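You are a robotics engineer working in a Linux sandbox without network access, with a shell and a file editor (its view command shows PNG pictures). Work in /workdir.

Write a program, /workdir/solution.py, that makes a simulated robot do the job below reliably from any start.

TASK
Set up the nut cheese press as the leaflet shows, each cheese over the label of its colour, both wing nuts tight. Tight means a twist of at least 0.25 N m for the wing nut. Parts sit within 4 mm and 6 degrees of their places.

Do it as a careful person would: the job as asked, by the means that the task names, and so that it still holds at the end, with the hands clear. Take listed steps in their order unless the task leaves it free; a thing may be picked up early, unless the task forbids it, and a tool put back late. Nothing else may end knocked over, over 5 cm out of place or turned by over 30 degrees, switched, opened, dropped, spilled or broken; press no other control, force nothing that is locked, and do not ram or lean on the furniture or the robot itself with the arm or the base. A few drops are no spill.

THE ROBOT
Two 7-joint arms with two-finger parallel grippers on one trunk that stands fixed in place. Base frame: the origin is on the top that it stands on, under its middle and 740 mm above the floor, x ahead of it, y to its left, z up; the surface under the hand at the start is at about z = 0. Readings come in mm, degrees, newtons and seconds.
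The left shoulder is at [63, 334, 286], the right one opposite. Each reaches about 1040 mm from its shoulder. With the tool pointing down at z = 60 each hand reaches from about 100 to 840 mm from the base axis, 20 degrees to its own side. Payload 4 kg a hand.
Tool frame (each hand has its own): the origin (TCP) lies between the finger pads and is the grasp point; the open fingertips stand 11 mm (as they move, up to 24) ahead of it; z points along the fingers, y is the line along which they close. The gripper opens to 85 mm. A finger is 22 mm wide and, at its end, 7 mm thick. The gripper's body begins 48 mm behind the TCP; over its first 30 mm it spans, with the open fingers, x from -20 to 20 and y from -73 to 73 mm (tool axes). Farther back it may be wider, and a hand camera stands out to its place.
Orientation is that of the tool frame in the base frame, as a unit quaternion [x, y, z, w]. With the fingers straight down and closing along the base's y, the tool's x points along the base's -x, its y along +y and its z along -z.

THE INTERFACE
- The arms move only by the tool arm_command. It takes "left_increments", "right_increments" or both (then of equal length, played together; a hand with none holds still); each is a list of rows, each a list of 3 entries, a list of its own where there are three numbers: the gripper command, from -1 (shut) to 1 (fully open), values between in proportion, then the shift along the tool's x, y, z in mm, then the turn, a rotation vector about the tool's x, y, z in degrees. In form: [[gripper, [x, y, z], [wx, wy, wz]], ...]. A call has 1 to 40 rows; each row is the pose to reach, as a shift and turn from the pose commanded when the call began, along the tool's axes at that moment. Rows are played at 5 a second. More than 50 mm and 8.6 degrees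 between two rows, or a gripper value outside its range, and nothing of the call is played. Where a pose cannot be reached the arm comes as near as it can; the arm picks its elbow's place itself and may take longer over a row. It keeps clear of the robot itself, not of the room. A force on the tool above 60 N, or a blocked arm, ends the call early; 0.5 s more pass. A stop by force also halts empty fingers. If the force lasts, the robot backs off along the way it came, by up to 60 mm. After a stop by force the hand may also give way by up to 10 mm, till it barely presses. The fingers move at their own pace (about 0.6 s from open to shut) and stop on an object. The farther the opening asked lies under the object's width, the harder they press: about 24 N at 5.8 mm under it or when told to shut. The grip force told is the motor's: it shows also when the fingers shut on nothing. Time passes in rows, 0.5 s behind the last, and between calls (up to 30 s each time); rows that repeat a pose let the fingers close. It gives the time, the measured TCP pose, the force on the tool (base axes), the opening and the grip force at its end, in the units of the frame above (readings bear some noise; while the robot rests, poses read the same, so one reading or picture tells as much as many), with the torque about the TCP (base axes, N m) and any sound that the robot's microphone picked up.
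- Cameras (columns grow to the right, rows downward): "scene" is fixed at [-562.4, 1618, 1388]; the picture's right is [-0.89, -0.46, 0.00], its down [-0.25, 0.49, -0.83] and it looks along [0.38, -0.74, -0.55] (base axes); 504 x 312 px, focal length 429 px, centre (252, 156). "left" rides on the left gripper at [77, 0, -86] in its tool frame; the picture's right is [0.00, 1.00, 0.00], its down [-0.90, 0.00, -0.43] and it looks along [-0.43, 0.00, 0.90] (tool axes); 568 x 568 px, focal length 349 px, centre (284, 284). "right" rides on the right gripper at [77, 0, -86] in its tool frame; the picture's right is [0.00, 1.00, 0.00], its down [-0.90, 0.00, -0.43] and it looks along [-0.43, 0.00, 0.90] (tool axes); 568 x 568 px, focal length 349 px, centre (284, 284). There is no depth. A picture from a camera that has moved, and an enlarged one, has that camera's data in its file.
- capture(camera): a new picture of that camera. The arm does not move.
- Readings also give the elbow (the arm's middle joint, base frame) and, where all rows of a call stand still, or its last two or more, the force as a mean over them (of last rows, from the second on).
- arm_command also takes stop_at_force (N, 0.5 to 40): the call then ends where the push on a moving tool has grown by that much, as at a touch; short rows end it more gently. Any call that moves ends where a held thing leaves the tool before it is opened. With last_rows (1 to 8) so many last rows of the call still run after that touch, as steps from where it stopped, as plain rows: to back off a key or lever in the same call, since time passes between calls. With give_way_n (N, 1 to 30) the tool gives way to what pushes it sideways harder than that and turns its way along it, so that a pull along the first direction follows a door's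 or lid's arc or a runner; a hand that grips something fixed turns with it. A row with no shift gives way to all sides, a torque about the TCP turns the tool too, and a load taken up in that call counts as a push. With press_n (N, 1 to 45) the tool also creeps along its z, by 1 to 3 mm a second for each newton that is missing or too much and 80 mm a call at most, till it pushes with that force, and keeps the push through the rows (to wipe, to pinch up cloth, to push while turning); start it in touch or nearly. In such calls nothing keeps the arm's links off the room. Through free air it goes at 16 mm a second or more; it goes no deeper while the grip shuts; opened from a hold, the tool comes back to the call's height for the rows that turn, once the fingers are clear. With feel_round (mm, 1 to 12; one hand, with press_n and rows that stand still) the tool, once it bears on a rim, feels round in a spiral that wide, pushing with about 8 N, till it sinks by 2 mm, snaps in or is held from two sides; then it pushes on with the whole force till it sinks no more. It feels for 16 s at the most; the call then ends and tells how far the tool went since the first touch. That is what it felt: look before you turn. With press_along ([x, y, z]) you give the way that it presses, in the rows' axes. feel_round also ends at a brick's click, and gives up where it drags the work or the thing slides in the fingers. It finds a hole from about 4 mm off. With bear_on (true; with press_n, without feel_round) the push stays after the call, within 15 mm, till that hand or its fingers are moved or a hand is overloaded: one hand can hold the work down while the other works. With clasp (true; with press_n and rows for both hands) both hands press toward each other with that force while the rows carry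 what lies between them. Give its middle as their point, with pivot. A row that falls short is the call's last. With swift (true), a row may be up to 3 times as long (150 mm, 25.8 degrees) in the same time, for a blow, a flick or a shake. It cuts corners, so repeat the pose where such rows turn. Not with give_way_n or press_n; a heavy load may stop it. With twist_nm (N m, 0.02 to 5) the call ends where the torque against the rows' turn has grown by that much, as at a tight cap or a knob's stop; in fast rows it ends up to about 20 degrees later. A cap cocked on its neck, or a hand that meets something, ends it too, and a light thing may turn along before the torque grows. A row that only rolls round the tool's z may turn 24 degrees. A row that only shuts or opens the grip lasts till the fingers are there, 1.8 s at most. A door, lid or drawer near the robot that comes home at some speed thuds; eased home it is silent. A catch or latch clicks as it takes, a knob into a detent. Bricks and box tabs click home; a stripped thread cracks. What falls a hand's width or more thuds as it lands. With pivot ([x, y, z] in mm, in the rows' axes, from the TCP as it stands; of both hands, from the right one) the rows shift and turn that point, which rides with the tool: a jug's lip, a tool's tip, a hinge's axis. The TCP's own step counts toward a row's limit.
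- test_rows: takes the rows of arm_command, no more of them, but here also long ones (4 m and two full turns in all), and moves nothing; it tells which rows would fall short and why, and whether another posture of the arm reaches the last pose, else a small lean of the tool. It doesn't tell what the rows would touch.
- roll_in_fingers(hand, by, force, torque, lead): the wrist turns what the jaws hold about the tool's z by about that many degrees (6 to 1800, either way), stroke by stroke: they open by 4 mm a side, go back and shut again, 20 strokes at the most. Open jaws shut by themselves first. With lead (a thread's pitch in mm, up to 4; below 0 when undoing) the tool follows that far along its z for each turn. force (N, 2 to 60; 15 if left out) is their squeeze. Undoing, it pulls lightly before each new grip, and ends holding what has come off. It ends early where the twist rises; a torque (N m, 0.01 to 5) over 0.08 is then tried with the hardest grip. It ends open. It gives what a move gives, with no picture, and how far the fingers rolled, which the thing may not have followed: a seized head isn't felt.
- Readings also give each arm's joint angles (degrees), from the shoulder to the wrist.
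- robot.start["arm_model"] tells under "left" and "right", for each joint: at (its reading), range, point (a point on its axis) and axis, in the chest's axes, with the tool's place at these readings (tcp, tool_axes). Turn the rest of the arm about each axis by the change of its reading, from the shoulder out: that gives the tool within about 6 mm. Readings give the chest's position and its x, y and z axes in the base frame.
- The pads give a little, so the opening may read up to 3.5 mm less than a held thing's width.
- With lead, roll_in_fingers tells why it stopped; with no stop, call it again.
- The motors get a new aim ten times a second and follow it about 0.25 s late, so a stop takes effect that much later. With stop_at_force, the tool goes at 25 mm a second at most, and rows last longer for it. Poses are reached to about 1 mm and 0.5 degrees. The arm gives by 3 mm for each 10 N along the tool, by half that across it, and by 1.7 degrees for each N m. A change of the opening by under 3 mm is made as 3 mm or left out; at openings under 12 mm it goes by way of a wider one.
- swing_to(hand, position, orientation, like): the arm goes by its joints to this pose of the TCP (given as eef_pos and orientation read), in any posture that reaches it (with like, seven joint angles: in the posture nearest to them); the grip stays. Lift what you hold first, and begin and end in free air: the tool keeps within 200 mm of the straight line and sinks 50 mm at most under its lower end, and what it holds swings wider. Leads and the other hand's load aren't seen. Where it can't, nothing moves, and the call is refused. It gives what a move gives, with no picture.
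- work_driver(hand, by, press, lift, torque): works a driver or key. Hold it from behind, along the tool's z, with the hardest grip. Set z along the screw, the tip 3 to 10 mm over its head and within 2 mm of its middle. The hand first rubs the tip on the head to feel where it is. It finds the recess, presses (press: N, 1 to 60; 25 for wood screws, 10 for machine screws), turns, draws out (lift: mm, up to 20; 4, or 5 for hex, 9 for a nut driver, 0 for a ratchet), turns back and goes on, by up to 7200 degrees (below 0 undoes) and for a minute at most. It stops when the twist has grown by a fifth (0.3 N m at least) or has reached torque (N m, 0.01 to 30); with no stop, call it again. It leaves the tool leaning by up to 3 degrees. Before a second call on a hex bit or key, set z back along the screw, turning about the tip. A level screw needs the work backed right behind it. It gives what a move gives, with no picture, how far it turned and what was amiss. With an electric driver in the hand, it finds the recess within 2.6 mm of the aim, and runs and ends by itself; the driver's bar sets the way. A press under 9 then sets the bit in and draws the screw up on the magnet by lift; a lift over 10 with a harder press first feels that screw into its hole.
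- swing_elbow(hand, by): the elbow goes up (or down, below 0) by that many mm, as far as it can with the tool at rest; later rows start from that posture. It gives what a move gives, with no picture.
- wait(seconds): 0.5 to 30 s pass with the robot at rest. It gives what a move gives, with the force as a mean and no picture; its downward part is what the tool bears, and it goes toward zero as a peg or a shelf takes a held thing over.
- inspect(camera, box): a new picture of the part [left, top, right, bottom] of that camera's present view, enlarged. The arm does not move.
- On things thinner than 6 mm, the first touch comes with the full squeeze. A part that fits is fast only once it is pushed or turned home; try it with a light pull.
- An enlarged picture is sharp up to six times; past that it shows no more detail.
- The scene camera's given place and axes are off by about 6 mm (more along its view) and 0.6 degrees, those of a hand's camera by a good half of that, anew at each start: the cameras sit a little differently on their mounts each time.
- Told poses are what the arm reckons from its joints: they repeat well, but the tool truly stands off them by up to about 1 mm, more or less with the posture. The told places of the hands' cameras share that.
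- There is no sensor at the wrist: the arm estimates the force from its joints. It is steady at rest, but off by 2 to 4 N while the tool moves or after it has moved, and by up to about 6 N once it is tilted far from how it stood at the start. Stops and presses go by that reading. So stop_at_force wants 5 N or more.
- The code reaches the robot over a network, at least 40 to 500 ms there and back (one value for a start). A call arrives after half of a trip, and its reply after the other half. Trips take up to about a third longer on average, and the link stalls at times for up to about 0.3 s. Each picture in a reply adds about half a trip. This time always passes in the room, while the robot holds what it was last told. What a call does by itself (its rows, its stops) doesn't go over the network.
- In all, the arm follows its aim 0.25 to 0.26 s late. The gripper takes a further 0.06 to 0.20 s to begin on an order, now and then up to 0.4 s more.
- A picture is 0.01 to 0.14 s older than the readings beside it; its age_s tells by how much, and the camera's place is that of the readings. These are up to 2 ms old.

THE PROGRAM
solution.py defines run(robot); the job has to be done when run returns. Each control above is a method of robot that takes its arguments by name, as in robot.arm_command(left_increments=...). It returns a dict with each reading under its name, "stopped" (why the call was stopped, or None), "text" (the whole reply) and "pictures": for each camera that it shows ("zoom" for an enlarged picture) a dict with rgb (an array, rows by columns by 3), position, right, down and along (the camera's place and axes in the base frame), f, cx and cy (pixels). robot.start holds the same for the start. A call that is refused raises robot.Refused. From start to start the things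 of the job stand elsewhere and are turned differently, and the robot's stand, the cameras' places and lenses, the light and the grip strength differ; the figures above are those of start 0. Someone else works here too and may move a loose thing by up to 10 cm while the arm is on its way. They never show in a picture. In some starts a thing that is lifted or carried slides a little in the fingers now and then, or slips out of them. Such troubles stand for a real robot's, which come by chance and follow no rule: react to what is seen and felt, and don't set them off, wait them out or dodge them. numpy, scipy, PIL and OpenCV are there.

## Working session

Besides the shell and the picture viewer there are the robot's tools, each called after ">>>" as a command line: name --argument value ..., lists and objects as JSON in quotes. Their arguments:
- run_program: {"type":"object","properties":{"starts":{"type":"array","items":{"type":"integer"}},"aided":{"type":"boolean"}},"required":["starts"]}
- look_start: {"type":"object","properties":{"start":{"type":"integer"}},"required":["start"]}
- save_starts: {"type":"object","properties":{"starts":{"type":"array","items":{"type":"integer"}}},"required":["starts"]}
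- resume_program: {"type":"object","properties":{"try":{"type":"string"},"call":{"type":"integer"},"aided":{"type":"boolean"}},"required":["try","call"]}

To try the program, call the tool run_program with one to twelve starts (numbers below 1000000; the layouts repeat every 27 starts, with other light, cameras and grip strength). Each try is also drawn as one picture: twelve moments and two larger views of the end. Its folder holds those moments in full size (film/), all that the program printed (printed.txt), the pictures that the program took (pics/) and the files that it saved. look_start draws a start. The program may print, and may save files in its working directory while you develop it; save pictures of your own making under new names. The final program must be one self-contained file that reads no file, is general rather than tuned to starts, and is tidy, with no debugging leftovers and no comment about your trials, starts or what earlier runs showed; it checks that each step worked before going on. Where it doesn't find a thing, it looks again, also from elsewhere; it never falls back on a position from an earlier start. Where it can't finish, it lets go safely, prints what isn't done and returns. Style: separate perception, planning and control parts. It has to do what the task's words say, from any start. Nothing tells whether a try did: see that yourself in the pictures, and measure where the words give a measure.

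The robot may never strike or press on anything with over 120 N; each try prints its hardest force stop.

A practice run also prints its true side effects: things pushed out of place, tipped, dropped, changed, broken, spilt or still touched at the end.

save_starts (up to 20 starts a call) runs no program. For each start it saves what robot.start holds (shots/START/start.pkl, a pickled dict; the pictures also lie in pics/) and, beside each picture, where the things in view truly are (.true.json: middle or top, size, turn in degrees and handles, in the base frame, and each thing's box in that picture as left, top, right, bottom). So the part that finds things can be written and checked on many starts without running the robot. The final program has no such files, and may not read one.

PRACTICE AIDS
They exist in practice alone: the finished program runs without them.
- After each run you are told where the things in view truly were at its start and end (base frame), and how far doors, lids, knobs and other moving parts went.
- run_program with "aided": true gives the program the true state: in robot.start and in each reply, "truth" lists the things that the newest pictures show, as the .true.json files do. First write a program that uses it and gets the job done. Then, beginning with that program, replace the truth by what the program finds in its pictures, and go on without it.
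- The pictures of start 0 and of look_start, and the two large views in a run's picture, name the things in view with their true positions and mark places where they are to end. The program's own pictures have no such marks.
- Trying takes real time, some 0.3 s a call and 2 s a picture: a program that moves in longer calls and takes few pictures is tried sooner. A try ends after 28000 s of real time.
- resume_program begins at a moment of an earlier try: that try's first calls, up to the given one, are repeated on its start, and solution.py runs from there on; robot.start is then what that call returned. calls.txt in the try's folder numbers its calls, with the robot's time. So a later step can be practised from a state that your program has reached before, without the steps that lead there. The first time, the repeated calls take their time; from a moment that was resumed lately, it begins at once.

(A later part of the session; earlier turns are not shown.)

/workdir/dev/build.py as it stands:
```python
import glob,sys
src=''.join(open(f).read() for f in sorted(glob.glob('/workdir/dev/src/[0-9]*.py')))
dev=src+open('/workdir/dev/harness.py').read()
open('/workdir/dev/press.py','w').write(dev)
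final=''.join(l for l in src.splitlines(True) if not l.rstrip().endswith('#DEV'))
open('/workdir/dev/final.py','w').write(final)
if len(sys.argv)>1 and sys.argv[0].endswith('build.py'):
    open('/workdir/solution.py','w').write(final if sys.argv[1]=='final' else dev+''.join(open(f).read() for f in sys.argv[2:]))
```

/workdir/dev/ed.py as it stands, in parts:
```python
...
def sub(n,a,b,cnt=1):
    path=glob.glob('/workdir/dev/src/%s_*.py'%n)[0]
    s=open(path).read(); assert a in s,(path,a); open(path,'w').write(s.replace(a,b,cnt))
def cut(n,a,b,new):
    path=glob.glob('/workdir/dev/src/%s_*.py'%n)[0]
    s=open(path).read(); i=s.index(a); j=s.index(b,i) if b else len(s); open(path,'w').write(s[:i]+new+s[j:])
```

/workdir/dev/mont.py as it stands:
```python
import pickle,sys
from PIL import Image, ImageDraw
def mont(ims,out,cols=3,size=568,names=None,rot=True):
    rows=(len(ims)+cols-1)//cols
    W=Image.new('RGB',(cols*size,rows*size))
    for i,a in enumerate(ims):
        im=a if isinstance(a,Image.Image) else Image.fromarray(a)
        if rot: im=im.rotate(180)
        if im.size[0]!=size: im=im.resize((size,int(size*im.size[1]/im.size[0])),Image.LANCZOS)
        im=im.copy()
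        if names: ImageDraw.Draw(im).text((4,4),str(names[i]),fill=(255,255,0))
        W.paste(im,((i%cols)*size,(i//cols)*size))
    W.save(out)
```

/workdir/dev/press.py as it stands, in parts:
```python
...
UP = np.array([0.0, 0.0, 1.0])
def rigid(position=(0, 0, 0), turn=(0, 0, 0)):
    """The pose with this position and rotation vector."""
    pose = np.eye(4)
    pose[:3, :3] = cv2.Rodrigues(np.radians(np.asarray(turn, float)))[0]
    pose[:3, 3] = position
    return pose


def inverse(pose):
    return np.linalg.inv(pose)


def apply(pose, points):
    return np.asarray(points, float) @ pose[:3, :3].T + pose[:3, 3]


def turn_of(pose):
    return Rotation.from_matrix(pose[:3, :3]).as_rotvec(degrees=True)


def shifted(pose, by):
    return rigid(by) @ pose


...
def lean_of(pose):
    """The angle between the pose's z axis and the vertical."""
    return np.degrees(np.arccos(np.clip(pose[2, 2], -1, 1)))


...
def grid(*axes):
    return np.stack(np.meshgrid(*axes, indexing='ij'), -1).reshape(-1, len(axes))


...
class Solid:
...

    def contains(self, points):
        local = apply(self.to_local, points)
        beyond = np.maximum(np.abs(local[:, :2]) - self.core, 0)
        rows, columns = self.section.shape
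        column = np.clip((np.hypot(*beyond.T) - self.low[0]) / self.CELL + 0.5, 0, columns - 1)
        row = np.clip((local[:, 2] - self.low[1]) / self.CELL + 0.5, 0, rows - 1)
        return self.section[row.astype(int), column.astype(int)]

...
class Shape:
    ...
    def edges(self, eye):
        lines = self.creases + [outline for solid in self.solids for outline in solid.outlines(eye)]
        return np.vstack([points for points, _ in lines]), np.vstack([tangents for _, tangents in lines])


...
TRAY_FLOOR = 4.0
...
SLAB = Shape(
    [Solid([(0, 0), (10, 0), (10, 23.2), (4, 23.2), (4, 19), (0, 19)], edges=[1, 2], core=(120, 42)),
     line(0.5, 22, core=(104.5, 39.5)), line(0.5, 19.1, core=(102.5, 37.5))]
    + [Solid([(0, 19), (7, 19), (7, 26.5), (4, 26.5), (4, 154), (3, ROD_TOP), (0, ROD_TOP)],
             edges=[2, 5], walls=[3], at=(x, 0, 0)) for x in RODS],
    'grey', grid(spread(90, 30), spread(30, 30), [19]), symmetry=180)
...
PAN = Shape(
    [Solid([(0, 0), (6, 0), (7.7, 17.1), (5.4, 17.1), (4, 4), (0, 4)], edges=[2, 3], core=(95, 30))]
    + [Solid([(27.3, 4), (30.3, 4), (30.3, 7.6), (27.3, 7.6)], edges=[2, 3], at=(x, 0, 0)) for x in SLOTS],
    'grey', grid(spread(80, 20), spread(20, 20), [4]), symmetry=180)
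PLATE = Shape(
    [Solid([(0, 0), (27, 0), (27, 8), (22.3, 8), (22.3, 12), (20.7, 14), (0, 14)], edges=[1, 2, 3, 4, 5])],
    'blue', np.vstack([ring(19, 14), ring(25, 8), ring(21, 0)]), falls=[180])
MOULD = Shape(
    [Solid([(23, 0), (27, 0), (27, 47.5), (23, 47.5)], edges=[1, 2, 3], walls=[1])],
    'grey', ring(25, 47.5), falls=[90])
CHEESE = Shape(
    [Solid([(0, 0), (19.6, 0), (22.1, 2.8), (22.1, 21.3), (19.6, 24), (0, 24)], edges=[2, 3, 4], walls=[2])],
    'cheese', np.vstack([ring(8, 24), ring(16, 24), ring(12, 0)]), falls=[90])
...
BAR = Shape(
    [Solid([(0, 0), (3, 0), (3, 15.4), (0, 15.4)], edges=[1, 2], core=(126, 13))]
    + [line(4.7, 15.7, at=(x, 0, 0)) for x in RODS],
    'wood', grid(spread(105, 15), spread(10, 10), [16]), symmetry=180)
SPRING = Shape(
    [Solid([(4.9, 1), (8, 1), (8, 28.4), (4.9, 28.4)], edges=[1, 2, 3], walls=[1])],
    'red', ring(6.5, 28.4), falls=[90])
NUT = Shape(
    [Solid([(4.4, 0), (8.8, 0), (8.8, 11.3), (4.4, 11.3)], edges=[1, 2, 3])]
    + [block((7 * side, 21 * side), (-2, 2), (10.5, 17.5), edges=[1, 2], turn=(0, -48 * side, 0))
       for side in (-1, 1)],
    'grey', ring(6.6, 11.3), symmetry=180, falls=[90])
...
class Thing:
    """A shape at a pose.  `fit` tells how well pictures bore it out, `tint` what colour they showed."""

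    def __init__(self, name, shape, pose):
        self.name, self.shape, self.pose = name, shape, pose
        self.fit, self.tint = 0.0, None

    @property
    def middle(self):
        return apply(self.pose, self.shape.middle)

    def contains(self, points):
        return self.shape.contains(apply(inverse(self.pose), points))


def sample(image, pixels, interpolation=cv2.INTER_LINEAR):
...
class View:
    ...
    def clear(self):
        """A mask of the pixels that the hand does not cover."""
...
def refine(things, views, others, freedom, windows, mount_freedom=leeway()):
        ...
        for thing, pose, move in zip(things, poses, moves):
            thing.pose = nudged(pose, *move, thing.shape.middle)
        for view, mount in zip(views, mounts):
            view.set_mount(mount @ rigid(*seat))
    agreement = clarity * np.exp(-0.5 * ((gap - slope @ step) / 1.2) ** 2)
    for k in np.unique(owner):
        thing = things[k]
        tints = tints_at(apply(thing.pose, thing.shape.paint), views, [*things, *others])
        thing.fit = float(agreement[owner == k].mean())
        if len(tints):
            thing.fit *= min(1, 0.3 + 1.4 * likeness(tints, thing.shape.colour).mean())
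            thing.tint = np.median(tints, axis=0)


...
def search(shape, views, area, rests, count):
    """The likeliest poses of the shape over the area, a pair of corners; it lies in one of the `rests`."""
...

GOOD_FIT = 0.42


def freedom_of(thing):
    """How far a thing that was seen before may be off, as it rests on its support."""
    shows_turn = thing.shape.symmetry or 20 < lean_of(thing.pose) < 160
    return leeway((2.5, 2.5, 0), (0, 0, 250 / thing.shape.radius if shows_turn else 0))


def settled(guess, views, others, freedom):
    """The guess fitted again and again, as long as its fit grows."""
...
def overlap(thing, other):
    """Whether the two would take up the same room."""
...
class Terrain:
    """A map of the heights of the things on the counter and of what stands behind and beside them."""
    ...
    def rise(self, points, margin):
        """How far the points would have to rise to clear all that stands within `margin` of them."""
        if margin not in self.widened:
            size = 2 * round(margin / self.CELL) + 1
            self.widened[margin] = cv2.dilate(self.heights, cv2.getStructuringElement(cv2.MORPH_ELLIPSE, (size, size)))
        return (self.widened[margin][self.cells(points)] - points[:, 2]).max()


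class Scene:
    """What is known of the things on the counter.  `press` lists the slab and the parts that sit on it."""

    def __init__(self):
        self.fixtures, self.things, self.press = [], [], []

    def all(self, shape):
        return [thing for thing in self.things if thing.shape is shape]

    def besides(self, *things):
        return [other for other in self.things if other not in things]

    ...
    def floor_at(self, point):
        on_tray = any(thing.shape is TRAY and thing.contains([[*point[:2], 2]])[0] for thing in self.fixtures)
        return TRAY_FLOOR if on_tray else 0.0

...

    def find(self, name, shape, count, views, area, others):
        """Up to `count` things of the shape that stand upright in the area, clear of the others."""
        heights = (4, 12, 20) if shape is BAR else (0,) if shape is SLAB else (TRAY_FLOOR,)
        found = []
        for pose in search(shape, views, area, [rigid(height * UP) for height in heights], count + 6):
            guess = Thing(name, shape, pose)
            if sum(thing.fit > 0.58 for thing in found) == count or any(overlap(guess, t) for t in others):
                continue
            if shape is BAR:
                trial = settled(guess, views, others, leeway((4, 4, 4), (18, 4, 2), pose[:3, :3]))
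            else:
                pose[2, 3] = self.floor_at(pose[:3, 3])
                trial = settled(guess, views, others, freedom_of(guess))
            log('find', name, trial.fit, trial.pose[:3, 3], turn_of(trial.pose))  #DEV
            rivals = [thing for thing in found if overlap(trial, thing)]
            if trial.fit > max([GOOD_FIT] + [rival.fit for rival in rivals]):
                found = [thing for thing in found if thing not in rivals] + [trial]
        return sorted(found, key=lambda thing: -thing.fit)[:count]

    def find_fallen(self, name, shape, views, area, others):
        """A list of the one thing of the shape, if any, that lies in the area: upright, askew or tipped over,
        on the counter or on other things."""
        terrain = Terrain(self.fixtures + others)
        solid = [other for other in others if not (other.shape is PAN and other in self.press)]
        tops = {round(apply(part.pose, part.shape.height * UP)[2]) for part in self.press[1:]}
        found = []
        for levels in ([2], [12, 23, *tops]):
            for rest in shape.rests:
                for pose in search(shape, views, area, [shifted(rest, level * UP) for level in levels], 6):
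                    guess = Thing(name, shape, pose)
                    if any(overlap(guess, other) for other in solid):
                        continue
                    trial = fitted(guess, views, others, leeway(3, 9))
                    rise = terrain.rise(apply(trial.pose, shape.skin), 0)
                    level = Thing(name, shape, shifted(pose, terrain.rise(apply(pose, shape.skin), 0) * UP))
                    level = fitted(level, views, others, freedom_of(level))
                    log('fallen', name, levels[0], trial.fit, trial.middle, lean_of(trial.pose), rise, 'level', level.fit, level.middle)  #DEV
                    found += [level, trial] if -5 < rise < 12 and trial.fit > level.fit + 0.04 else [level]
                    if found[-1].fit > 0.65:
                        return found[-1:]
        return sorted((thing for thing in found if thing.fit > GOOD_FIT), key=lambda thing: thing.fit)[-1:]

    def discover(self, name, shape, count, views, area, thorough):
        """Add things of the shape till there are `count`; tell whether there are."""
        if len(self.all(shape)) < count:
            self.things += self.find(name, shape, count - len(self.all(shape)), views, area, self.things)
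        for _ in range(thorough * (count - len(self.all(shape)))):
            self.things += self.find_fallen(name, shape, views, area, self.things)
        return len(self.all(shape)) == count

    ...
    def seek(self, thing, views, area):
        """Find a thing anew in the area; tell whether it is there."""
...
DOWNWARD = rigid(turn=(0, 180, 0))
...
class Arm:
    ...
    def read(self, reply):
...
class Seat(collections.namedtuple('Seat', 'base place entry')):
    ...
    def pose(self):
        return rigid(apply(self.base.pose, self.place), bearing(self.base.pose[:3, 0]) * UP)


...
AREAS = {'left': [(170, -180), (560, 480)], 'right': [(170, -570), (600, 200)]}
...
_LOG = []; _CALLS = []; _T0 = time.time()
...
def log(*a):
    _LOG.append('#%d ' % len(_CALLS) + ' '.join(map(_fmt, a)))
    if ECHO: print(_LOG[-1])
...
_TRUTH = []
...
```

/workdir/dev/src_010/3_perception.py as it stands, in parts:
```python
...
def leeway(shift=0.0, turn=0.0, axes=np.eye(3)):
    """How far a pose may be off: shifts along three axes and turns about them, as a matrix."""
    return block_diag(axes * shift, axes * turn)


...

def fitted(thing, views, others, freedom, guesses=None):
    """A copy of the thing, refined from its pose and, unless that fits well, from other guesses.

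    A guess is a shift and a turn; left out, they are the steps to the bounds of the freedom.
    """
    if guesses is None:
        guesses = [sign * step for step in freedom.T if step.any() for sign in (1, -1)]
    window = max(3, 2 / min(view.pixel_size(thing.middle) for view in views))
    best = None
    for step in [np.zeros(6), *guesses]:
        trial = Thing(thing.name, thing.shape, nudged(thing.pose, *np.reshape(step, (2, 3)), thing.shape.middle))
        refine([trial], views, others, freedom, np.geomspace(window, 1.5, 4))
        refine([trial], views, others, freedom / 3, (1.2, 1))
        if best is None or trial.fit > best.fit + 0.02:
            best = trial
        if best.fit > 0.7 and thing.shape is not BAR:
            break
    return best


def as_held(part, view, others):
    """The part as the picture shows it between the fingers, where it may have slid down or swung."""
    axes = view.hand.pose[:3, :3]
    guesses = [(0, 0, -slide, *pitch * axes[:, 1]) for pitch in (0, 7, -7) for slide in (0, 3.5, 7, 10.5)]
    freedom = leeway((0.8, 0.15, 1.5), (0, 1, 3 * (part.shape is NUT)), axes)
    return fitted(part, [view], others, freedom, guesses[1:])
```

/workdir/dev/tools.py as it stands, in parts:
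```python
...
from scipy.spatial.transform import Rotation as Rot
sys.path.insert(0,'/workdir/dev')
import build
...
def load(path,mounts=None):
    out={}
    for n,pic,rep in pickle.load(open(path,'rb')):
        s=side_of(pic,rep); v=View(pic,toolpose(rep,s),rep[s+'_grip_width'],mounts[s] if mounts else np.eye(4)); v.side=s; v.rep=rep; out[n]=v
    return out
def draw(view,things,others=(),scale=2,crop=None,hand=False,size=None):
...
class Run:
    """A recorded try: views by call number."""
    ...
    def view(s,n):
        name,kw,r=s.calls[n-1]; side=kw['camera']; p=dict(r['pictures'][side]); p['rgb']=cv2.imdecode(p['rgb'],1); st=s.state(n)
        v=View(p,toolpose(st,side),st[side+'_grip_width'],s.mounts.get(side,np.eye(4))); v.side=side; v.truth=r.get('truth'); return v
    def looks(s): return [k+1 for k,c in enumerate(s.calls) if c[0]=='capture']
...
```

View /tmp/m.png

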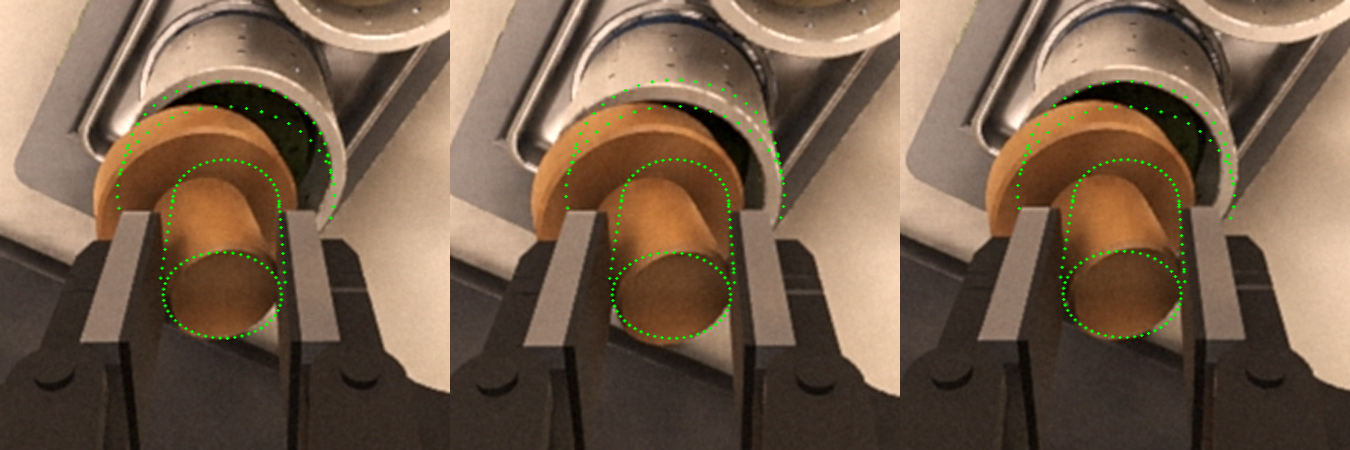

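```bash
cd /workdir && cat dev/ed.py && python - <<'E'
import sys; sys.path.insert(0,'/workdir/dev')
from ed import *
s=open('/workdir/dev/src/3_perception.py').read()
i=s.index('def as_held')
s=s[:i]+'''def as_held(part, view, others):
    """The part as the picture shows it between the fingers, where it may have slid down, swung or rolled."""
    axes, pad = view.hand.pose[:3, :3], apply(view.hand.pose, 19 * UP)
    for rolls, loose in (([0], 0), ([7, -7, 14, -14], 1)):
        guesses = [(*apply(rigid(pad, turn), part.middle - pad - slide * UP) - part.middle, *turn)
                   for turn in grid(rolls, (0, 7, -7, 14, -14), [0]) @ axes.T for slide in (0, 3.5, 7, 10.5, 14)]
        freedom = leeway((0.8, 0.15 + loose, 1.5), (2 * loose, 1, 3 * (part.shape is NUT)), axes)
        seen = fitted(part, [view], others, freedom, guesses)
        if seen.fit > GOOD_FIT:
            break
    return seen
'''
s=s.replace('''def fitted(thing, views''','''GOOD_FIT = 0.42


def fitted(thing, views''')
open('/workdir/dev/src/3_perception.py','w').write(s)
sub(4,'''GOOD_FIT = 0.42


''','')
E
cat > /tmp/b3.py <<'E'
import sys,time; sys.path.insert(0,'/workdir/dev')
from tools import *
r=Run('010_start9')
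ims=[]
for n in (144,147,149,152):
    sc=r.scene(n); v=r.view(n); t=time.time(); s=as_held(sc.load,v,sc.besides(sc.load))
    tr=min([t for t in v.truth if 'plunger' in t['name']],key=lambda t:np.linalg.norm(s.middle-t['centre']))
    print(n,s.fit,s.middle,lean_of(s.pose),turn_of(inverse(v.hand.pose)@s.pose@DOWNWARD),tr['centre'],tr['tilt'],time.time()-t)
    ims.append(draw(v,[s],crop=(s.middle,45),size=450))
cv2.imwrite('/tmp/m.png',np.hstack(ims[:3])[...,::-1])
E
python /tmp/b3.py
```

```text
import glob
def sub(n,a,b,cnt=1):
    path=glob.glob('/workdir/dev/src/%s_*.py'%n)[0]
    s=open(path).read(); assert a in s,(path,a); open(path,'w').write(s.replace(a,b,cnt))
def cut(n,a,b,new):
    path=glob.glob('/workdir/dev/src/%s_*.py'%n)[0]
    s=open(path).read(); i=s.index(a); j=s.index(b,i) if b else len(s); open(path,'w').write(s[:i]+new+s[j:])
144 0.6983456259479197 [345.39 -85.28 101.05] 13.616466410533612 [ 11.59   7.42 -59.89] [346.0, -86.0, 101.0] 14 5.288374185562134
147 0.6763306705001697 [347.29 -83.02  97.39] 15.59231191046297 [ 14.07   8.04 -59.71] [349.0, -84.0, 97.0] 16 5.280358076095581
149 0.6745151911821825 [346.47 -84.95 103.33] 15.981655864062589 [ 14.32   8.42 -59.71] [348.0, -86.0, 103.0] 16 5.067119598388672
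152 0.6949332366474643 [348.01 -85.52  97.59] 15.763998057930486 [ 14.73   8.22 -59.66] [349.0, -87.0, 97.0] 16 5.098508834838867
```

```bash
cd /workdir && python - <<'E'
import sys; sys.path.insert(0,'/workdir/dev')
from ed import *
sub(3,'''    """A shape at a pose.  `fit` tells how well pictures bore it out, `tint` what colour they showed."""
''','''    """A shape at a pose.  `fit` tells how well pictures bore it out, `shown` how much of its edges they showed
    (summed over the pictures) and `tint` in what colour."""
''')
sub(3,"self.fit, self.tint = 0.0, None","self.fit, self.shown, self.tint = 0.0, 0.0, None")
sub(3,"""        thing.fit = float(agreement[owner == k].mean())
""","""        thing.fit = float(agreement[owner == k].mean())
        thing.shown = np.sum(owner == k) / len(thing.shape.edges(1000 * UP)[0])
""")
sub(4,"log('find', name, trial.fit, trial.pose[:3, 3], turn_of(trial.pose))","log('find', name, trial.fit, trial.pose[:3, 3], turn_of(trial.pose), trial.shown)")
E
cat > /tmp/b4.py <<'E'
import sys,time; sys.path.insert(0,'/workdir/dev')
from tools import *
for name in ('010_start15','010_start16'):
    r=Run(name); L=r.looks(); first=[n for n in L if n<=18]
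    views=[r.view(n) for n in first if r.view(n).side=='right']; mid=[r.view(n) for n in first][:2]
    sc=r.scene(L[len(first)]); 
    press._LOG.clear()
    others=[t for t in sc.things if t.shape not in (NUT,SPRING)]
    sc.find('spring',SPRING,2,views+mid,AREAS['right'],others)
    sc.find('nut',NUT,3,views,AREAS['right'],others+sc.all(SPRING))
    print('\n'.join(press._LOG))
r=Run('010_start15'); v=r.view(12)
cv2.imwrite('/tmp/m.png',np.hstack([draw(r.view(n),[Thing('',NUT,rigid((350.22,121.17,0),124.9*UP))],scale=1) for n in (12,14,16)])[...,::-1])
E
python /tmp/b4.py
```

```text
#0 find spring 0.79 [ 418.32 -269.52    4.  ] [0. 0. 0.] 6.00
#0 find spring 0.78 [434.01 -93.26   0.  ] [0. 0. 0.] 3.72
#0 find nut 0.61 [ 417.99 -411.47    4.  ] [ 0.    0.   89.42] 2.97
#0 find nut 0.55 [ 418.06 -337.5     4.  ] [ 0.    0.   89.53] 2.96
#0 find nut 0.62 [353.53 120.98   0.  ] [  0.     0.   136.45] 0.07
#0 find nut 0.16 [404.53 130.56   0.  ] [  -0.     -0.   -177.09] 0.71
#0 find nut 0.25 [557.64  -3.29   0.  ] [ 0.    0.   47.74] 0.73
#0 find spring 0.81 [ 418.09 -269.01    4.  ] [0. 0. 0.] 6.00
#0 find spring 0.76 [490.13  93.81   0.  ] [0. 0. 0.] 3.03
#0 find nut 0.67 [ 418.35 -411.11    4.  ] [ 0.    0.   90.65] 2.97
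#0 find nut 0.65 [ 418.08 -337.04    4.  ] [ 0.    0.   90.02] 2.96
#0 find nut 0.40 [554.85   4.14   0.  ] [  0.    0.  107.6] 0.76
#0 find nut 0.35 [562.24  -2.09   0.  ] [ 0.    0.   49.57] 0.73
#0 find nut 0.20 [ 339.88 -153.46    0.  ] [  0.     0.   153.67] 1.36
#0 find nut 0.20 [582.75 196.45   0.  ] [  0.     0.   179.46] 0.75
#0 find nut 0.34 [551.81 142.72   0.  ] [  0.     0.   102.06] 0.70
#0 find nut 0.20 [561.25 -66.05   0.  ] [ 0.    0.   70.29] 0.73
```

View /tmp/m.png

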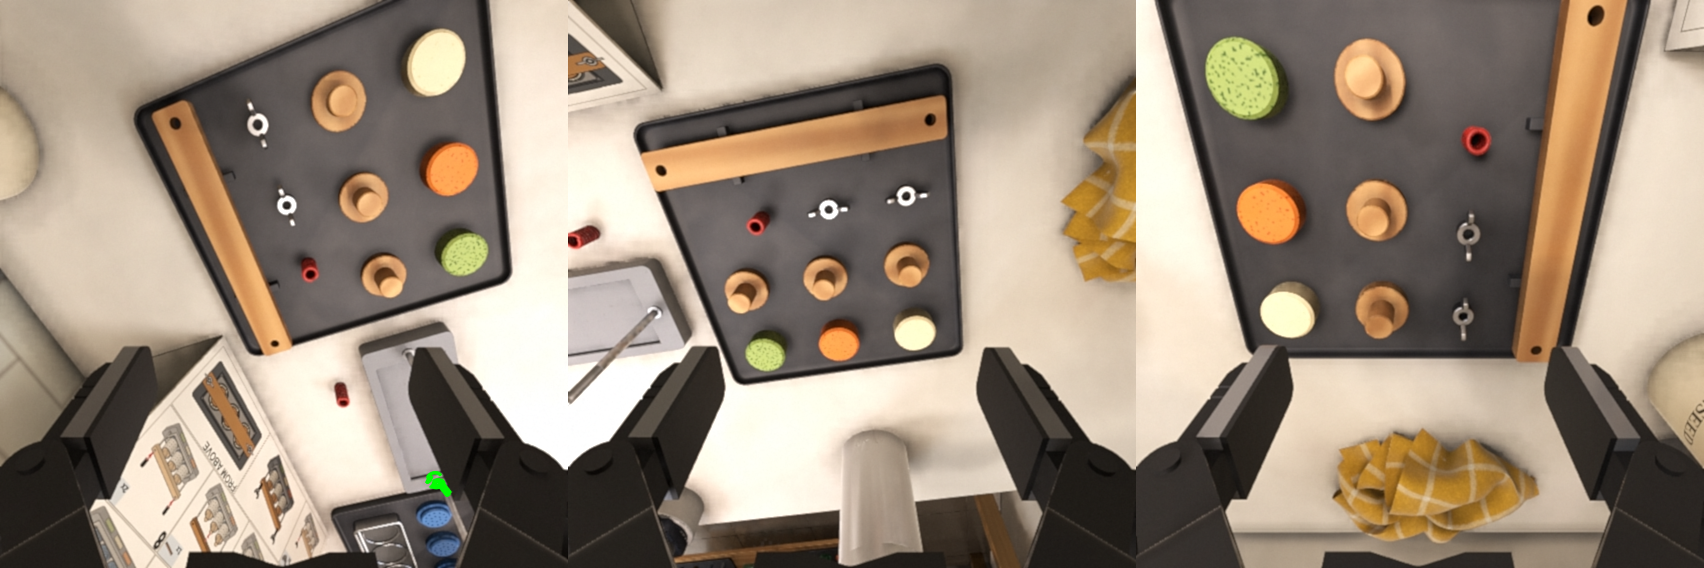

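```bash
cd /workdir && python - <<'E'
import sys; sys.path.insert(0,'/workdir/dev')
from ed import *
sub(3,'''    def contains(self, points):
        return self.shape.contains(apply(inverse(self.pose), points))
''','''    @property
    def credit(self):
        """The fit, counted the less the less there was to see."""
        return self.fit * min(1, 0.4 + 0.6 * self.shown)

    def contains(self, points):
        return self.shape.contains(apply(inverse(self.pose), points))
''')
sub(4,'''class Scene:
''','''ROOM = Terrain([])


def on_counter(thing):
    """Whether the thing is on the free counter; the leaflet behind it bears drawings of all the parts."""
    return ROOM.rise(np.array([thing.middle * (1, 1, 0)]), 0) < 12


class Scene:
''')
cut(4,'''    def find(self, name''','''    def discover(self''','''    def find(self, name, shape, count, views, area, others):
        """Up to `count` things of the shape that stand upright in the area, clear of the others."""
        heights = (4, 12, 20) if shape is BAR else (0,) if shape is SLAB else (TRAY_FLOOR,)
        found = []
        for pose in search(shape, views, area, [rigid(height * UP) for height in heights], count + 6):
            guess = Thing(name, shape, pose)
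            if sum(thing.credit > 0.58 for thing in found) == count:
                break
            if not on_counter(guess) or any(overlap(guess, other) for other in others):
                continue
            if shape is BAR:
                trial = settled(guess, views, others, leeway((4, 4, 4), (18, 4, 2), pose[:3, :3]))
            else:
                pose[2, 3] = self.floor_at(pose[:3, 3])
                trial = settled(guess, views, others, freedom_of(guess))
            log('find', name, trial.fit, trial.pose[:3, 3], turn_of(trial.pose), trial.shown)  #DEV
            rivals = [thing for thing in found if overlap(trial, thing)]
            if trial.credit > max([GOOD_FIT] + [rival.credit for rival in rivals]):
                found = [thing for thing in found if thing not in rivals] + [trial]
        return sorted(found, key=lambda thing: -thing.credit)[:count]

    def find_fallen(self, name, shape, views, area, others):
        """A list of the one thing of the shape, if any, that lies in the area: upright, askew or tipped over,
        on the counter or on other things."""
        terrain = Terrain(self.fixtures + others)
        twins = [other for other in others if other.shape is shape]
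        tops = {round(apply(part.pose, part.shape.height * UP)[2]) for part in self.press[1:]}
        found = []
        for levels, rest in itertools.product(([2], [12, 23, 32, *tops]), shape.rests):
            for pose in search(shape, views, area, [shifted(rest, level * UP) for level in levels], 6):
                guess = Thing(name, shape, pose)
                if not on_counter(guess) or any(overlap(guess, twin) for twin in twins):
                    continue
                askew = settled(guess, views, others, leeway(3, 9))
                level = Thing(name, shape, shifted(pose, terrain.rise(apply(pose, shape.skin), 0) * UP))
                level = fitted(level, views, others, freedom_of(level))
                supported = -5 < terrain.rise(apply(askew.pose, shape.skin), 0) < 12 or askew.credit > 0.6
                log('fallen', name, levels[0], askew.credit, askew.middle, lean_of(askew.pose), supported, 'level', level.credit, level.middle)  #DEV
                trial = askew if supported and askew.credit > level.credit + 0.04 else level
                if trial.credit > GOOD_FIT and not any(overlap(trial, twin) for twin in twins):
                    found.append(trial)
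            if any(thing.credit > 0.65 for thing in found):
                break
        return sorted(found, key=lambda thing: thing.credit)[-1:]

''')
E
grep -n "sought" runs/010_start{0,3,5,9,10,15,16}/log.txt | grep -v "wing nut" | cut -c1-140 | sort -u -t: -k1,1 -k3,3 | head -30; grep -E "sought|MISHAP" runs/009_start9/log.txt runs/009_start15/log.txt | cut -c1-140
```

```text
runs/010_start0/log.txt:270:#180 sought bar 0.87 [ 536.89 -415.19   13.21] 21.53 | err [ 0.9 -0.2 -0.8] tilt 25
runs/010_start0/log.txt:278:#185 sought bar 0.85 [ 536.53 -414.84   13.09] 23.54 | err [ 0.5  0.2 -0.9] tilt 25
runs/010_start0/log.txt:286:#190 sought bar 0.87 [ 536.68 -414.98   13.27] 23.45 | err [ 0.7  0.  -0.7] tilt 25
runs/010_start0/log.txt:295:#196 sought bar 0.88 [ 536.49 -414.93   13.09] 23.62 | err [ 0.5  0.1 -0.9] tilt 25
runs/010_start0/log.txt:303:#201 sought bar 0.85 [ 536.55 -415.05   13.07] 23.43 | err [ 0.5 -0.1 -0.9] tilt 25
runs/010_start0/log.txt:311:#206 sought bar 0.85 [ 536.67 -414.98   13.04] 23.47 | err [ 0.7  0.  -1. ] tilt 25
runs/010_start0/log.txt:319:#211 sought bar 0.86 [ 536.56 -414.86   13.24] 23.52 | err [ 0.6  0.1 -0.8] tilt 25
runs/010_start10/log.txt:261:#177 sought bar 0.94 [ 483.37 -221.85   22.43] 2.52 | err [ 0.4 -0.9 -0.6] tilt 2
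runs/010_start10/log.txt:292:#200 sought spring 0.79 [ 404.43 -245.54   18.55] 1.52 | err [-0.6 -0.5 -0.4] tilt 0
runs/010_start15/log.txt:49:#29 sought drip pan 0.42 [417.06  45.81  31.75] 0.00 | err [ 2.1 66.8 -5.2] tilt 2
runs/010_start16/log.txt:66:#42 sought drain plate 0.74 [463.76  26.3    7.  ] 0.00 | err [0.8 0.3 0. ] tilt 0
runs/010_start3/log.txt:92:#60 sought drain plate 0.66 [358.34   1.48  40.46] 11.04 | err [-0.7 -0.5  1.5] tilt 13
runs/010_start5/log.txt:169:#111 sought cheese 0.77 [ 290.58 -275.63   16.  ] 0.00 | err [0.6 0.4 0. ] tilt 0
runs/010_start9/log.txt:310:#207 sought bar 0.62 [573.12 -86.02 135.16] 0.00 | err [226.1 -72.  -11.8] tilt 8
runs/010_start9/log.txt:76:#48 sought mould 0.90 [316.01 177.67  27.75] 0.00 | err [ 0.   0.7 -0.2] tilt 0
```

```bash
cd /workdir && cat > /tmp/b5.py <<'E'
import sys,time; sys.path.insert(0,'/workdir/dev')
from tools import *
for name,n,kind in [('010_start15',29,PAN),('010_start0',180,BAR),('010_start10',177,BAR),('010_start10',200,SPRING),('010_start16',42,PLATE),('010_start3',60,PLATE),('010_start5',111,CHEESE),('010_start9',203,BAR),('010_start9',207,BAR),('010_start9',48,MOULD),('010_start3',280,NUT)]:
    r=Run(name); L=r.looks(); k=L.index(n); views=[r.view(L[k-1]),r.view(n)]
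    sc=r.scene(n); c=views[0].hand.pose[:3,3]
    t=min([t for t in sc.all(kind) if t not in sc.press],key=lambda t:np.linalg.norm((t.middle-c)[:2]))
    press._LOG.clear(); press._TRUTH[:]=views[0].truth+views[1].truth; t0=time.time()
    ok=sc.seek(t,views,t.middle[:2]+np.array([[-120],[120]]))
    cr=sorted([max(float(re.search(r' \d+ (\d\.\d\d) ',l).group(1)),float(re.search(r'level (\d\.\d\d)',l).group(1))) for l in press._LOG if 'fallen' in l])[::-1]
    print(name,n,ok,press._LOG[-1][3:130] if ok else '', cr[:6],'%.0fs'%(time.time()-t0))
E
python /tmp/b5.py
```

```text
010_start15 29 True sought drip pan 0.73 [414.85 -20.54  36.95] 0.00 | err [-0.1  0.5 -0.1] tilt 2 [0.76, 0.67, 0.66, 0.63, 0.6, 0.59] 49s
010_start0 180 True sought bar 0.87 [ 536.86 -415.22   13.33] 22.07 | err [ 0.9 -0.2 -0.7] tilt 25 [0.87, 0.75, 0.62, 0.6, 0.6, 0.58] 10s
010_start10 177 True sought bar 0.94 [ 483.37 -221.86   22.49] 2.51 | err [ 0.4 -0.9 -0.5] tilt 2 [0.94, 0.94, 0.67, 0.63, 0.6, 0.55] 9s
010_start10 200 True sought spring 0.79 [ 404.43 -245.54   18.61] 1.52 | err [-0.6 -0.5 -0.4] tilt 0 [0.79] 0s
010_start16 42 True sought drain plate 0.74 [463.75  26.31   6.72] 0.52 | err [ 0.7  0.3 -0.3] tilt 0 [0.74, 0.74, 0.63, 0.57, 0.25, 0.18] 8s
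010_start3 60 True sought drain plate 0.66 [358.5    1.72  39.69] 12.73 | err [-0.5 -0.3  0.7] tilt 13 [0.66, 0.55, 0.51, 0.39, 0.35, 0.31] 16s
010_start5 111 True sought cheese 0.85 [ 265.41 -327.95   16.21] 0.57 | err [0.4 0.  0.2] tilt 0 [0.85, 0.78, 0.57, 0.5, 0.3, 0.29] 9s
010_start9 203 False  [0.41, 0.35, 0.32, 0.27, 0.26, 0.19] 30s
010_start9 207 False  [0.52, 0.45, 0.4, 0.39, 0.36, 0.35] 35s
010_start9 48 True sought mould 0.90 [316.01 177.66  27.75] 0.00 | err [ 0.   0.7 -0.2] tilt 0 [0.9, 0.54, 0.38, 0.37] 7s
010_start3 280 True sought wing nut 0.58 [ 481.59 -490.38   14.67] 0.58  [0.58, 0.58, 0.44, 0.36, 0.35, 0.33] 44s
```

```bash
cd /workdir && for s in 0 3 9 16; do echo S $s; awk '/===== drip/{f=1} /===== drain/{f=0} f' runs/010_start$s/log.txt | tail -n +6 | cut -c1-175; grep -m3 "follow drip pan" <(awk '/===== drain/{f=1} f' runs/010_start$s/log.txt) | cut -c1-120; done
```

```text
S 0
#22    l t=57.8 n=6 [450.4 261.4  24.5 270.9  -0.2  -0. ] e [-0.18 -0.23 -0.06] [-0.2 -0.  -0.3] w 85.20 0.10 F [-0.6  0.3  1.5] Tz 0.18 sw -10 q7 -76 stop_at_force
#23    l t=59.3 n=1 [450.4 261.4  24.6 270.9  -0.2  -0. ] e [-0.18 -0.23  0.04] [-0.2 -0.  -0.3] w 76.00 16.20 F [-0.5  0.9  1. ] Tz 0.17 sw -10 q7 -76 
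#24    l t=66.5 n=21 [380.  -35.6  57.8 262.5  -0.3   0. ] e [-0.31 -0.65  0.  ] [-0.2 -0.  -0.1] w 76.00 16.60 F [ 0.2 -0.3 -0.7] Tz 0.14 sw -12 q7 -114 
#25 held drip pan 0.66 [ 0.16 -0.02  0.02] [-0.   -0.11 -0.  ] | err [ 0.6  0.6 -0.3] tilt 0
#25 follow slab 0.80 [382.04 -23.91   0.  ] [ 0.15 -1.    0.  ] | err [ 0.  -0.9 -0.2] tilt 0
#26    l t=69.7 n=1 [380.2 -35.5  48.5 262.5  -0.2   0.2] e [-0.55 -0.09 -0.35] [ 0.   0.1 -0.1] w 76.00 16.20 F [ 0.9 -0.7 -1.2] Tz 0.23 sw -12 q7 -114 
#26 entry [ 0.3  -0.62 -8.88] 0.08
#27    l t=71.5 n=4 [381.  -37.   42.5 262.5  -0.4   0.1] e [-0.05 -0.97  4.53] [-0.2  0.1 -0.1] w 76.00 16.60 F [-0.2  0.2 -0.4] Tz 0.29 sw -12 q7 -113 stop_at_force stopped 
#27 seat drip pan [-0.53  0.97 -2.83] [-0.2  0.2 -0.4]
#28 held drip pan 0.55 [-0.06  0.04  0.07] [-0.   -0.11 -0.  ] | err [-0.4  1.1 -0.7] tilt 1
#29    l t=74.7 n=2 [379.8 -35.8  57.2 262.5  -0.2   0.2] e [-0.64  0.2  -0.73] [ 0.2  0.1 -0.1] w 76.00 16.50 F [-1.5 -0.1 -2.1] Tz 0.12 sw -13 q7 -114 
#30 held drip pan 0.54 [-0.46  0.2   1.84] [0.   1.04 0.  ] | err [-0.5  0.8 -2.8] tilt 1
#30 follow slab 0.85 [381.95 -24.39   0.  ] [-0.08 -0.48  0.  ] | err [-0.  -1.4 -0.2] tilt 0
#31    l t=77.6 n=1 [380.6 -35.6  50.6 262.5  -0.2   0.2] e [-0.31  0.51 -0.86] [ 0.2  0.1 -0.1] w 76.00 16.20 F [ 0.9  1.  -0.4] Tz 0.12 sw -12 q7 -114 
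#31 entry [-0.32 -0.32 -9.08] 0.05
#32    l t=79.3 n=4 [381.  -36.   42.  262.5  -0.2   0. ] e [0.41 0.43 1.62] [ 0.2 -0.  -0.1] w 76.00 17.00 F [-0.5  0.8  2.7] Tz 0.14 sw -12 q7 -113 stop_at_force
#32 seat drip pan [-0.79  0.09 -0.48] [-0.5  0.8  2.7]
#33    l t=81.8 n=4 [380.7 -35.6  95.2 262.5  -0.4  -0.1] e [-0.3  0.4 -1.8] [-0.  -0.1 -0.1] w 85.20 0.00 F [ 0.2 -0.1 -0.6] Tz 0.05 sw -13 q7 -115 
#34 check drip pan 0.71 [0.67 0.45 0.46] 0.71 | err [-0.4  1.2 -2. ] tilt 1
#42 follow drip pan 0.69 [382.63 -24.41  19.  ] [ 0.68 -0.02  0.  ] | err [-0.4  0.6 -2.4] tilt 1
#47 follow drip pan 0.68 [383.04 -24.43  19.  ] [ 0.41 -0.02  0.  ] | err [ 0.  -0.4 -0.4] tilt 0
#58 follow drip pan 0.64 [383.14 -23.74  19.  ] [0.1  0.68 0.  ] | err [ 0.1  0.3 -0.4] tilt 0
S 3
#23    l t=53.8 n=2 [454.3 268.2  49.6 270.3   0.2   0.1] e [ 0.13 -0.12 -0.  ] [0.2 0.1 0.1] w 85.20 0.10 F [-0.3 -1.2 -1. ] Tz 0.18 sw -11 q7 -77 
#24    l t=55.7 n=6 [454.8 267.8  23.4 270.3   0.2   0. ] e [ 0.39 -0.52 -0.66] [0.2 0.  0.1] w 85.20 0.10 F [-0.5 -1.1  0.2] Tz 0.07 sw -11 q7 -75 stop_at_force
#25    l t=56.9 n=1 [454.5 267.8  24.3 270.3   0.1  -0.1] e [ 0.09 -0.52  0.24] [ 0.1 -0.1  0.1] w 76.00 16.20 F [-1.8 -1.1  1. ] Tz 0.12 sw -11 q7 -75 
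#26    l t=64.0 n=22 [344.5 -34.   57.9 270.2   0.1  -0.2] e [-0.71 -0.64  0.4 ] [ 0.  -0.2 -0.3] w 76.00 16.60 F [-0.4 -1.8 -1.1] Tz 0.12 sw -16 q7 -120 
#27 held drip pan 0.69 [-0.09 -0.27  0.26] [-0.    0.41 -0.  ] | err [-0.8  0.3 -0.1] tilt 0
#27 follow slab 0.89 [344.34 -22.04   0.  ] [-0.78 -1.08  0.  ] | err [-0.7 -2.  -0.2] tilt 0
#28    l t=66.5 n=1 [344.6 -33.6  48.4 270.8   0.1  -0.1] e [-0.68  0.04  0.04] [-0.  -0.   0.1] w 76.00 16.80 F [ 1.  -0.1 -0.7] Tz 0.12 sw -16 q7 -120 
#28 entry [ 0.17 -0.68 -8.84] -0.37
#29    l t=68.1 n=4 [345.4 -33.6  42.3 270.6   0.   -0.2] e [-0.04  0.72  4.78] [-0.1 -0.1 -0.1] w 76.00 16.80 F [-0.4 -0.9 -1.8] Tz 0.07 sw -16 q7 -119 stop_at_force stopped 
#29 seat drip pan [-0.7  -0.65 -2.72] [-0.4 -0.9 -1.8]
#30 held drip pan 0.61 [0.44 0.15 0.86] [-0.  0. -0.] | err [ 0.2  0.1 -1.6] tilt 1
#31    l t=71.4 n=4 [344.7 -34.5  97.4 270.6   0.   -0.2] e [-0.7 -0.9  0.1] [-0.1 -0.1 -0.1] w 85.20 0.00 F [-1.4 -1.7 -1.5] Tz 0.02 sw -16 q7 -122 
#32 check drip pan 0.71 [0.67 0.6  0.81] 1.24 | err [-0.  -0.3 -1.6] tilt 1
#40 follow drip pan 0.70 [344.89 -21.83  19.  ] [0.55 0.2  0.  ] | err [-0.1 -0.8 -2.5] tilt 1
#45 follow drip pan 0.61 [343.5  -21.07  19.  ] [-1.4   0.76  0.  ] | err [-1.5 -0.1 -2.5] tilt 1
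#67 follow drip pan 0.71 [344.44 -21.28  19.  ] [ 0.94 -0.21  0.  ] | err [-0.6 -0.3 -0.5] tilt 0
S 9
#22    l t=51.9 n=6 [432.9 262.3  23.6 270.6  -0.2   0.1] e [0.15 0.45 0.34] [-0.2  0.1 -0.1] w 85.20 0.00 F [ 0.5 -1.3 -0.6] Tz 0.14 sw -13 q7 -70 stop_at_force
#23    l t=53.3 n=1 [433.  262.3  23.8 270.6  -0.2   0.1] e [0.25 0.45 0.54] [-0.2  0.1 -0.1] w 76.10 20.70 F [ 0.6 -1.   0.8] Tz -0.04 sw -13 q7 -70 
#24    l t=59.9 n=21 [349.5 -27.   57.6 270.3  -0.2  -0.1] e [0.41 0.03 0.6 ] [ 0.  -0.2 -0. ] w 76.10 20.80 F [ 1.1  0.1 -1.2] Tz -0.03 sw -18 q7 -115 
#25 elbow -14.47
#26 held drip pan 0.63 [-0.48 -0.09 -0.38] [ 0.   -0.21 -0.  ] | err [ 0.2 -0.1  0.1] tilt 0
#26 follow slab 0.88 [348.97 -14.68   0.  ] [-0.03  0.05  0.  ] | err [-0.   0.3 -0.2] tilt 0
#27    l t=63.5 n=1 [349.1 -26.   47.2 270.4  -0.1  -0.1] e [ 0.3   0.69 -0.5 ] [ 0.2 -0.2  0.2] w 76.10 20.40 F [ 1.   0.1 -0.9] Tz 0.14 sw -14 q7 -119 
#27 entry [ 0.   -0.59 -8.82] -0.18
#28    l t=64.9 n=4 [349.3 -26.8  38.7 270.3  -0.2  -0. ] e [0.5  0.48 1.82] [ 0.1 -0.1  0.1] w 76.10 20.80 F [-0.5  0.8  5.3] Tz 0.22 sw -14 q7 -118 stop_at_force
#28 seat drip pan [-0.19  0.24 -0.3 ] [-0.5  0.8  5.3]
#29    l t=66.9 n=4 [348.2 -26.9  92.4 270.3  -0.2  -0. ] e [-1.1 -0.1 -1.3] [ 0.1 -0.1  0.1] w 85.20 0.00 F [ 0.4  1.  -0.7] Tz -0.13 sw -15 q7 -121 
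#30 check drip pan 0.74 [ 0.15 -0.12  0.07] 0.27 | err [ 0.1  0.2 -0.4] tilt 0
#38 follow drip pan 0.66 [349.   -14.47  19.  ] [0.03 0.21 0.  ] | err [-0.   0.5 -0.4] tilt 0
#55 follow drip pan 0.69 [349.06 -14.44  19.  ] [0.06 0.03 0.  ] | err [ 0.1  0.6 -0.4] tilt 0
#66 follow drip pan 0.73 [348.79 -14.87  19.  ] [-0.27 -0.43  0.  ] | err [-0.2  0.1 -0.4] tilt 0
S 16
#22    l t=56.4 n=2 [449.3 310.5  49.7 270.6  -0.   -0. ] e [-0.2  -0.42 -0.1 ] [-0.  -0.  -0.1] w 85.20 0.00 F [1.4 0.2 1.7] Tz -0.06 sw -3 q7 -85 
#23    l t=58.4 n=6 [450.7 311.1  24.2 270.6  -0.   -0. ] e [ 0.51 -0.24  0.04] [-0.  -0.  -0.1] w 85.20 0.00 F [ 2.5 -0.6  0.4] Tz -0.09 sw -3 q7 -84 stop_at_force
#24    l t=59.8 n=1 [450.8 310.9  24.7 270.6   0.   -0.2] e [ 0.61 -0.44  0.54] [ 0.  -0.2 -0.1] w 76.00 30.10 F [ 2.7 -0.5  0.9] Tz -0.02 sw -3 q7 -84 
#25    l t=67.3 n=22 [375.7 -32.5  58.6 269.8  -0.1  -0.2] e [ 0.19 -0.27  0.7 ] [-0.1 -0.1 -0.2] w 76.00 30.30 F [ 2.4 -0.8 -0.6] Tz -0.07 sw -6 q7 -130 
#26 held drip pan 0.67 [ 0.33 -0.   -0.3 ] [-0.   -0.22  0.  ] | err [-0.2  0.8 -0.3] tilt 0
#26 follow slab 0.84 [375.52 -19.82   0.  ] [-0.02  0.39  0.  ] | err [ 0.5  0.2 -0.2] tilt 0
#27    l t=70.3 n=1 [375.4 -32.   48.3 270.2  -0.1  -0.2] e [ 0.17 -0.09  0.39] [-0.1 -0.1 -0. ] w 76.00 29.70 F [ 1.5  1.3 -1.6] Tz -0.07 sw -6 q7 -130 
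#27 entry [ 0.09 -0.18 -8.89] -0.18
#28    l t=71.9 n=4 [375.7 -32.2  39.6 270.2   0.1  -0.1] e [ 0.38 -0.1   2.57] [ 0.1  0.1 -0. ] w 76.00 30.00 F [-0.5  0.7  3.6] Tz 0.06 sw -6 q7 -129 stop_at_force
#28 seat drip pan [-0.15 -0.04 -0.22] [-0.5  0.7  3.6]
#29    l t=74.1 n=4 [375.7 -31.9  93.2 270.3  -0.1  -0.2] e [ 0.   0.3 -1.4] [-0.1 -0.1  0.2] w 85.20 0.10 F [ 0.9 -0.5 -0.3] Tz -0.11 sw -6 q7 -130 
#30 check drip pan 0.78 [-0.1  -0.45  0.02] 0.21 | err [ 0.4  0.7 -0.4] tilt 0
#49 follow drip pan 0.68 [375.61 -20.94  19.  ] [ 0.09 -1.13  0.  ] | err [ 0.6  0.1 -0.5] tilt 0
#60 follow drip pan 0.69 [376.16 -20.2   19.  ] [0.55 0.74 0.  ] | err [ 1.2  0.8 -0.5] tilt 0
#71 follow drip pan 0.72 [376.47 -19.99  19.  ] [0.31 0.2  0.  ] | err [ 1.5  1.  -0.5] tilt 0
```

```bash
cd /workdir && ls shots | head -40 | tr '\n' ' '; ls shots/0 shots/0/pics; python - <<'E'
import json,glob,collections,pickle
d=collections.defaultdict(collections.Counter)
bars=[]
for f in sorted(glob.glob('/workdir/shots/*/**/*.true.json',recursive=True)):
    j=json.load(open(f))
    if isinstance(j,dict): j=[v for v in j.values() if isinstance(v,list)][0]
    for t in j:
        if not any(k in t['name'] for k in ('press','plate','mould','cheese','pan','nut')): d[t['name']][(tuple(t.get('centre',t.get('top',[]))),tuple(t.get('size',[])))]+=1
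        if 'bar' in t['name'] and 'scene' in f: bars.append((f.split('/')[3],t['centre'],t['yaw'],t.get('tilt')))
for k,v in d.items(): print(k,len(v),v.most_common(4))
print(bars)
E
```

```text
0 1 10 11 12 13 14 15 16 17 18 19 2 20 21 22 23 24 25 26 27 28 29 3 30 31 32 33 34 35 36 37 38 39 4 5 6 7 8 9 shots/0:
pics
start.pkl

shots/0/pics:
000_left.json
000_left.png
000_left.true.json
000_right.json
000_right.png
000_right.true.json
000_scene.json
000_scene.png
000_scene.true.json
[('0', [536.0, -415.0, 14.0], 90.0, 26), ('1', [480.0, -320.0, 24.0], -90.0, 0), ('10', [480.0, -320.0, 24.0], -90.0, 0), ('11', [517.0, -382.0, 22.0], 73.0, 11), ('12', [480.0, -320.0, 24.0], -90.0, 0), ('13', [466.0, -357.0, 24.0], 88.0, 0), ('14', [480.0, -320.0, 24.0], -90.0, 0), ('15', [480.0, -320.0, 24.0], -90.0, 0), ('16', [481.0, -287.0, 24.0], -96.0, 0), ('17', [477.0, -327.0, 24.0], -90.0, 0), ('18', [478.0, -253.0, 24.0], 88.0, 2), ('19', [489.0, -468.0, 20.0], 74.0, 5), ('2', [480.0, -320.0, 24.0], -90.0, 0), ('20', [541.0, -369.0, 8.0], 88.0, 0), ('21', [480.0, -320.0, 24.0], -90.0, 0), ('22', [493.0, -363.0, 24.0], 95.0, 0), ('23', [476.0, -323.0, 24.0], -91.0, 0), ('24', [460.0, -242.0, 23.0], 91.0, 2), ('25', [472.0, -386.0, 24.0], 92.0, 2), ('26', [474.0, -323.0, 24.0], -90.0, 0), ('27', [536.0, -415.0, 14.0], 90.0, 26), ('28', [480.0, -320.0, 24.0], -90.0, 0), ('29', [480.0, -320.0, 24.0], -90.0, 0), ('3', [483.0, -410.0, 24.0], 101.0, 2), ('30', [483.0, -410.0, 24.0], 101.0, 2), ('31', [507.0, -454.0, 21.0], -110.0, 0), ('32', [475.0, -337.0, 24.0], -92.0, 0), ('33', [459.0, -353.0, 24.0], -90.0, 0), ('34', [480.0, -320.0, 24.0], -90.0, 0), ('35', [475.0, -321.0, 24.0], -90.0, 0), ('36', [507.0, -379.0, 24.0], 69.0, 11), ('37', [480.0, -320.0, 24.0], -90.0, 0), ('38', [517.0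, -382.0, 22.0], 73.0, 11), ('39', [480.0, -320.0, 24.0], -90.0, 0), ('4', [507.0, -454.0, 21.0], -110.0, 0), ('5', [475.0, -337.0, 24.0], -92.0, 0), ('6', [459.0, -353.0, 24.0], -90.0, 0), ('7', [480.0, -320.0, 24.0], -90.0, 0), ('8', [475.0, -321.0, 24.0], -90.0, 0), ('9', [507.0, -380.0, 24.0], 69.0, 11)]
```

```bash
cd /workdir && python - <<'E'
import glob,collections,pickle
d=collections.defaultdict(collections.Counter)
for f in sorted(glob.glob('/workdir/runs/0*/calls.pkl')):
    try: st,calls=pickle.load(open(f,'rb'))
    except Exception as e: continue
    seen=set()
    for c in calls:
        for t in (c[2].get('truth') or []):
            if not any(k in t['name'] for k in ('press','plate','mould','cheese','pan','nut')): seen.add((t['name'],tuple(t['centre']),tuple(t['size'])))
    for n,c,s in seen: d[n][c,s]+=1
for k,v in d.items(): print(k,len(v),v.most_common(4))
E
cat > /tmp/b6.py <<'E'
import sys,time; sys.path.insert(0,'/workdir/dev')
from tools import *
ims=[]
for name,n in (('010_start0',180),('010_start0',177),('010_start3',278)):
    r=Run(name); ims.append(r.view(n).rgb.astype(np.uint8))
cv2.imwrite('/tmp/m.png',np.hstack(ims)[...,::-1])
E
python /tmp/b6.py
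```

```text
leaflet 1 [(((633.0, -20.0, 133.0), (420.0, 193.0, 265.0)), 2)]
```

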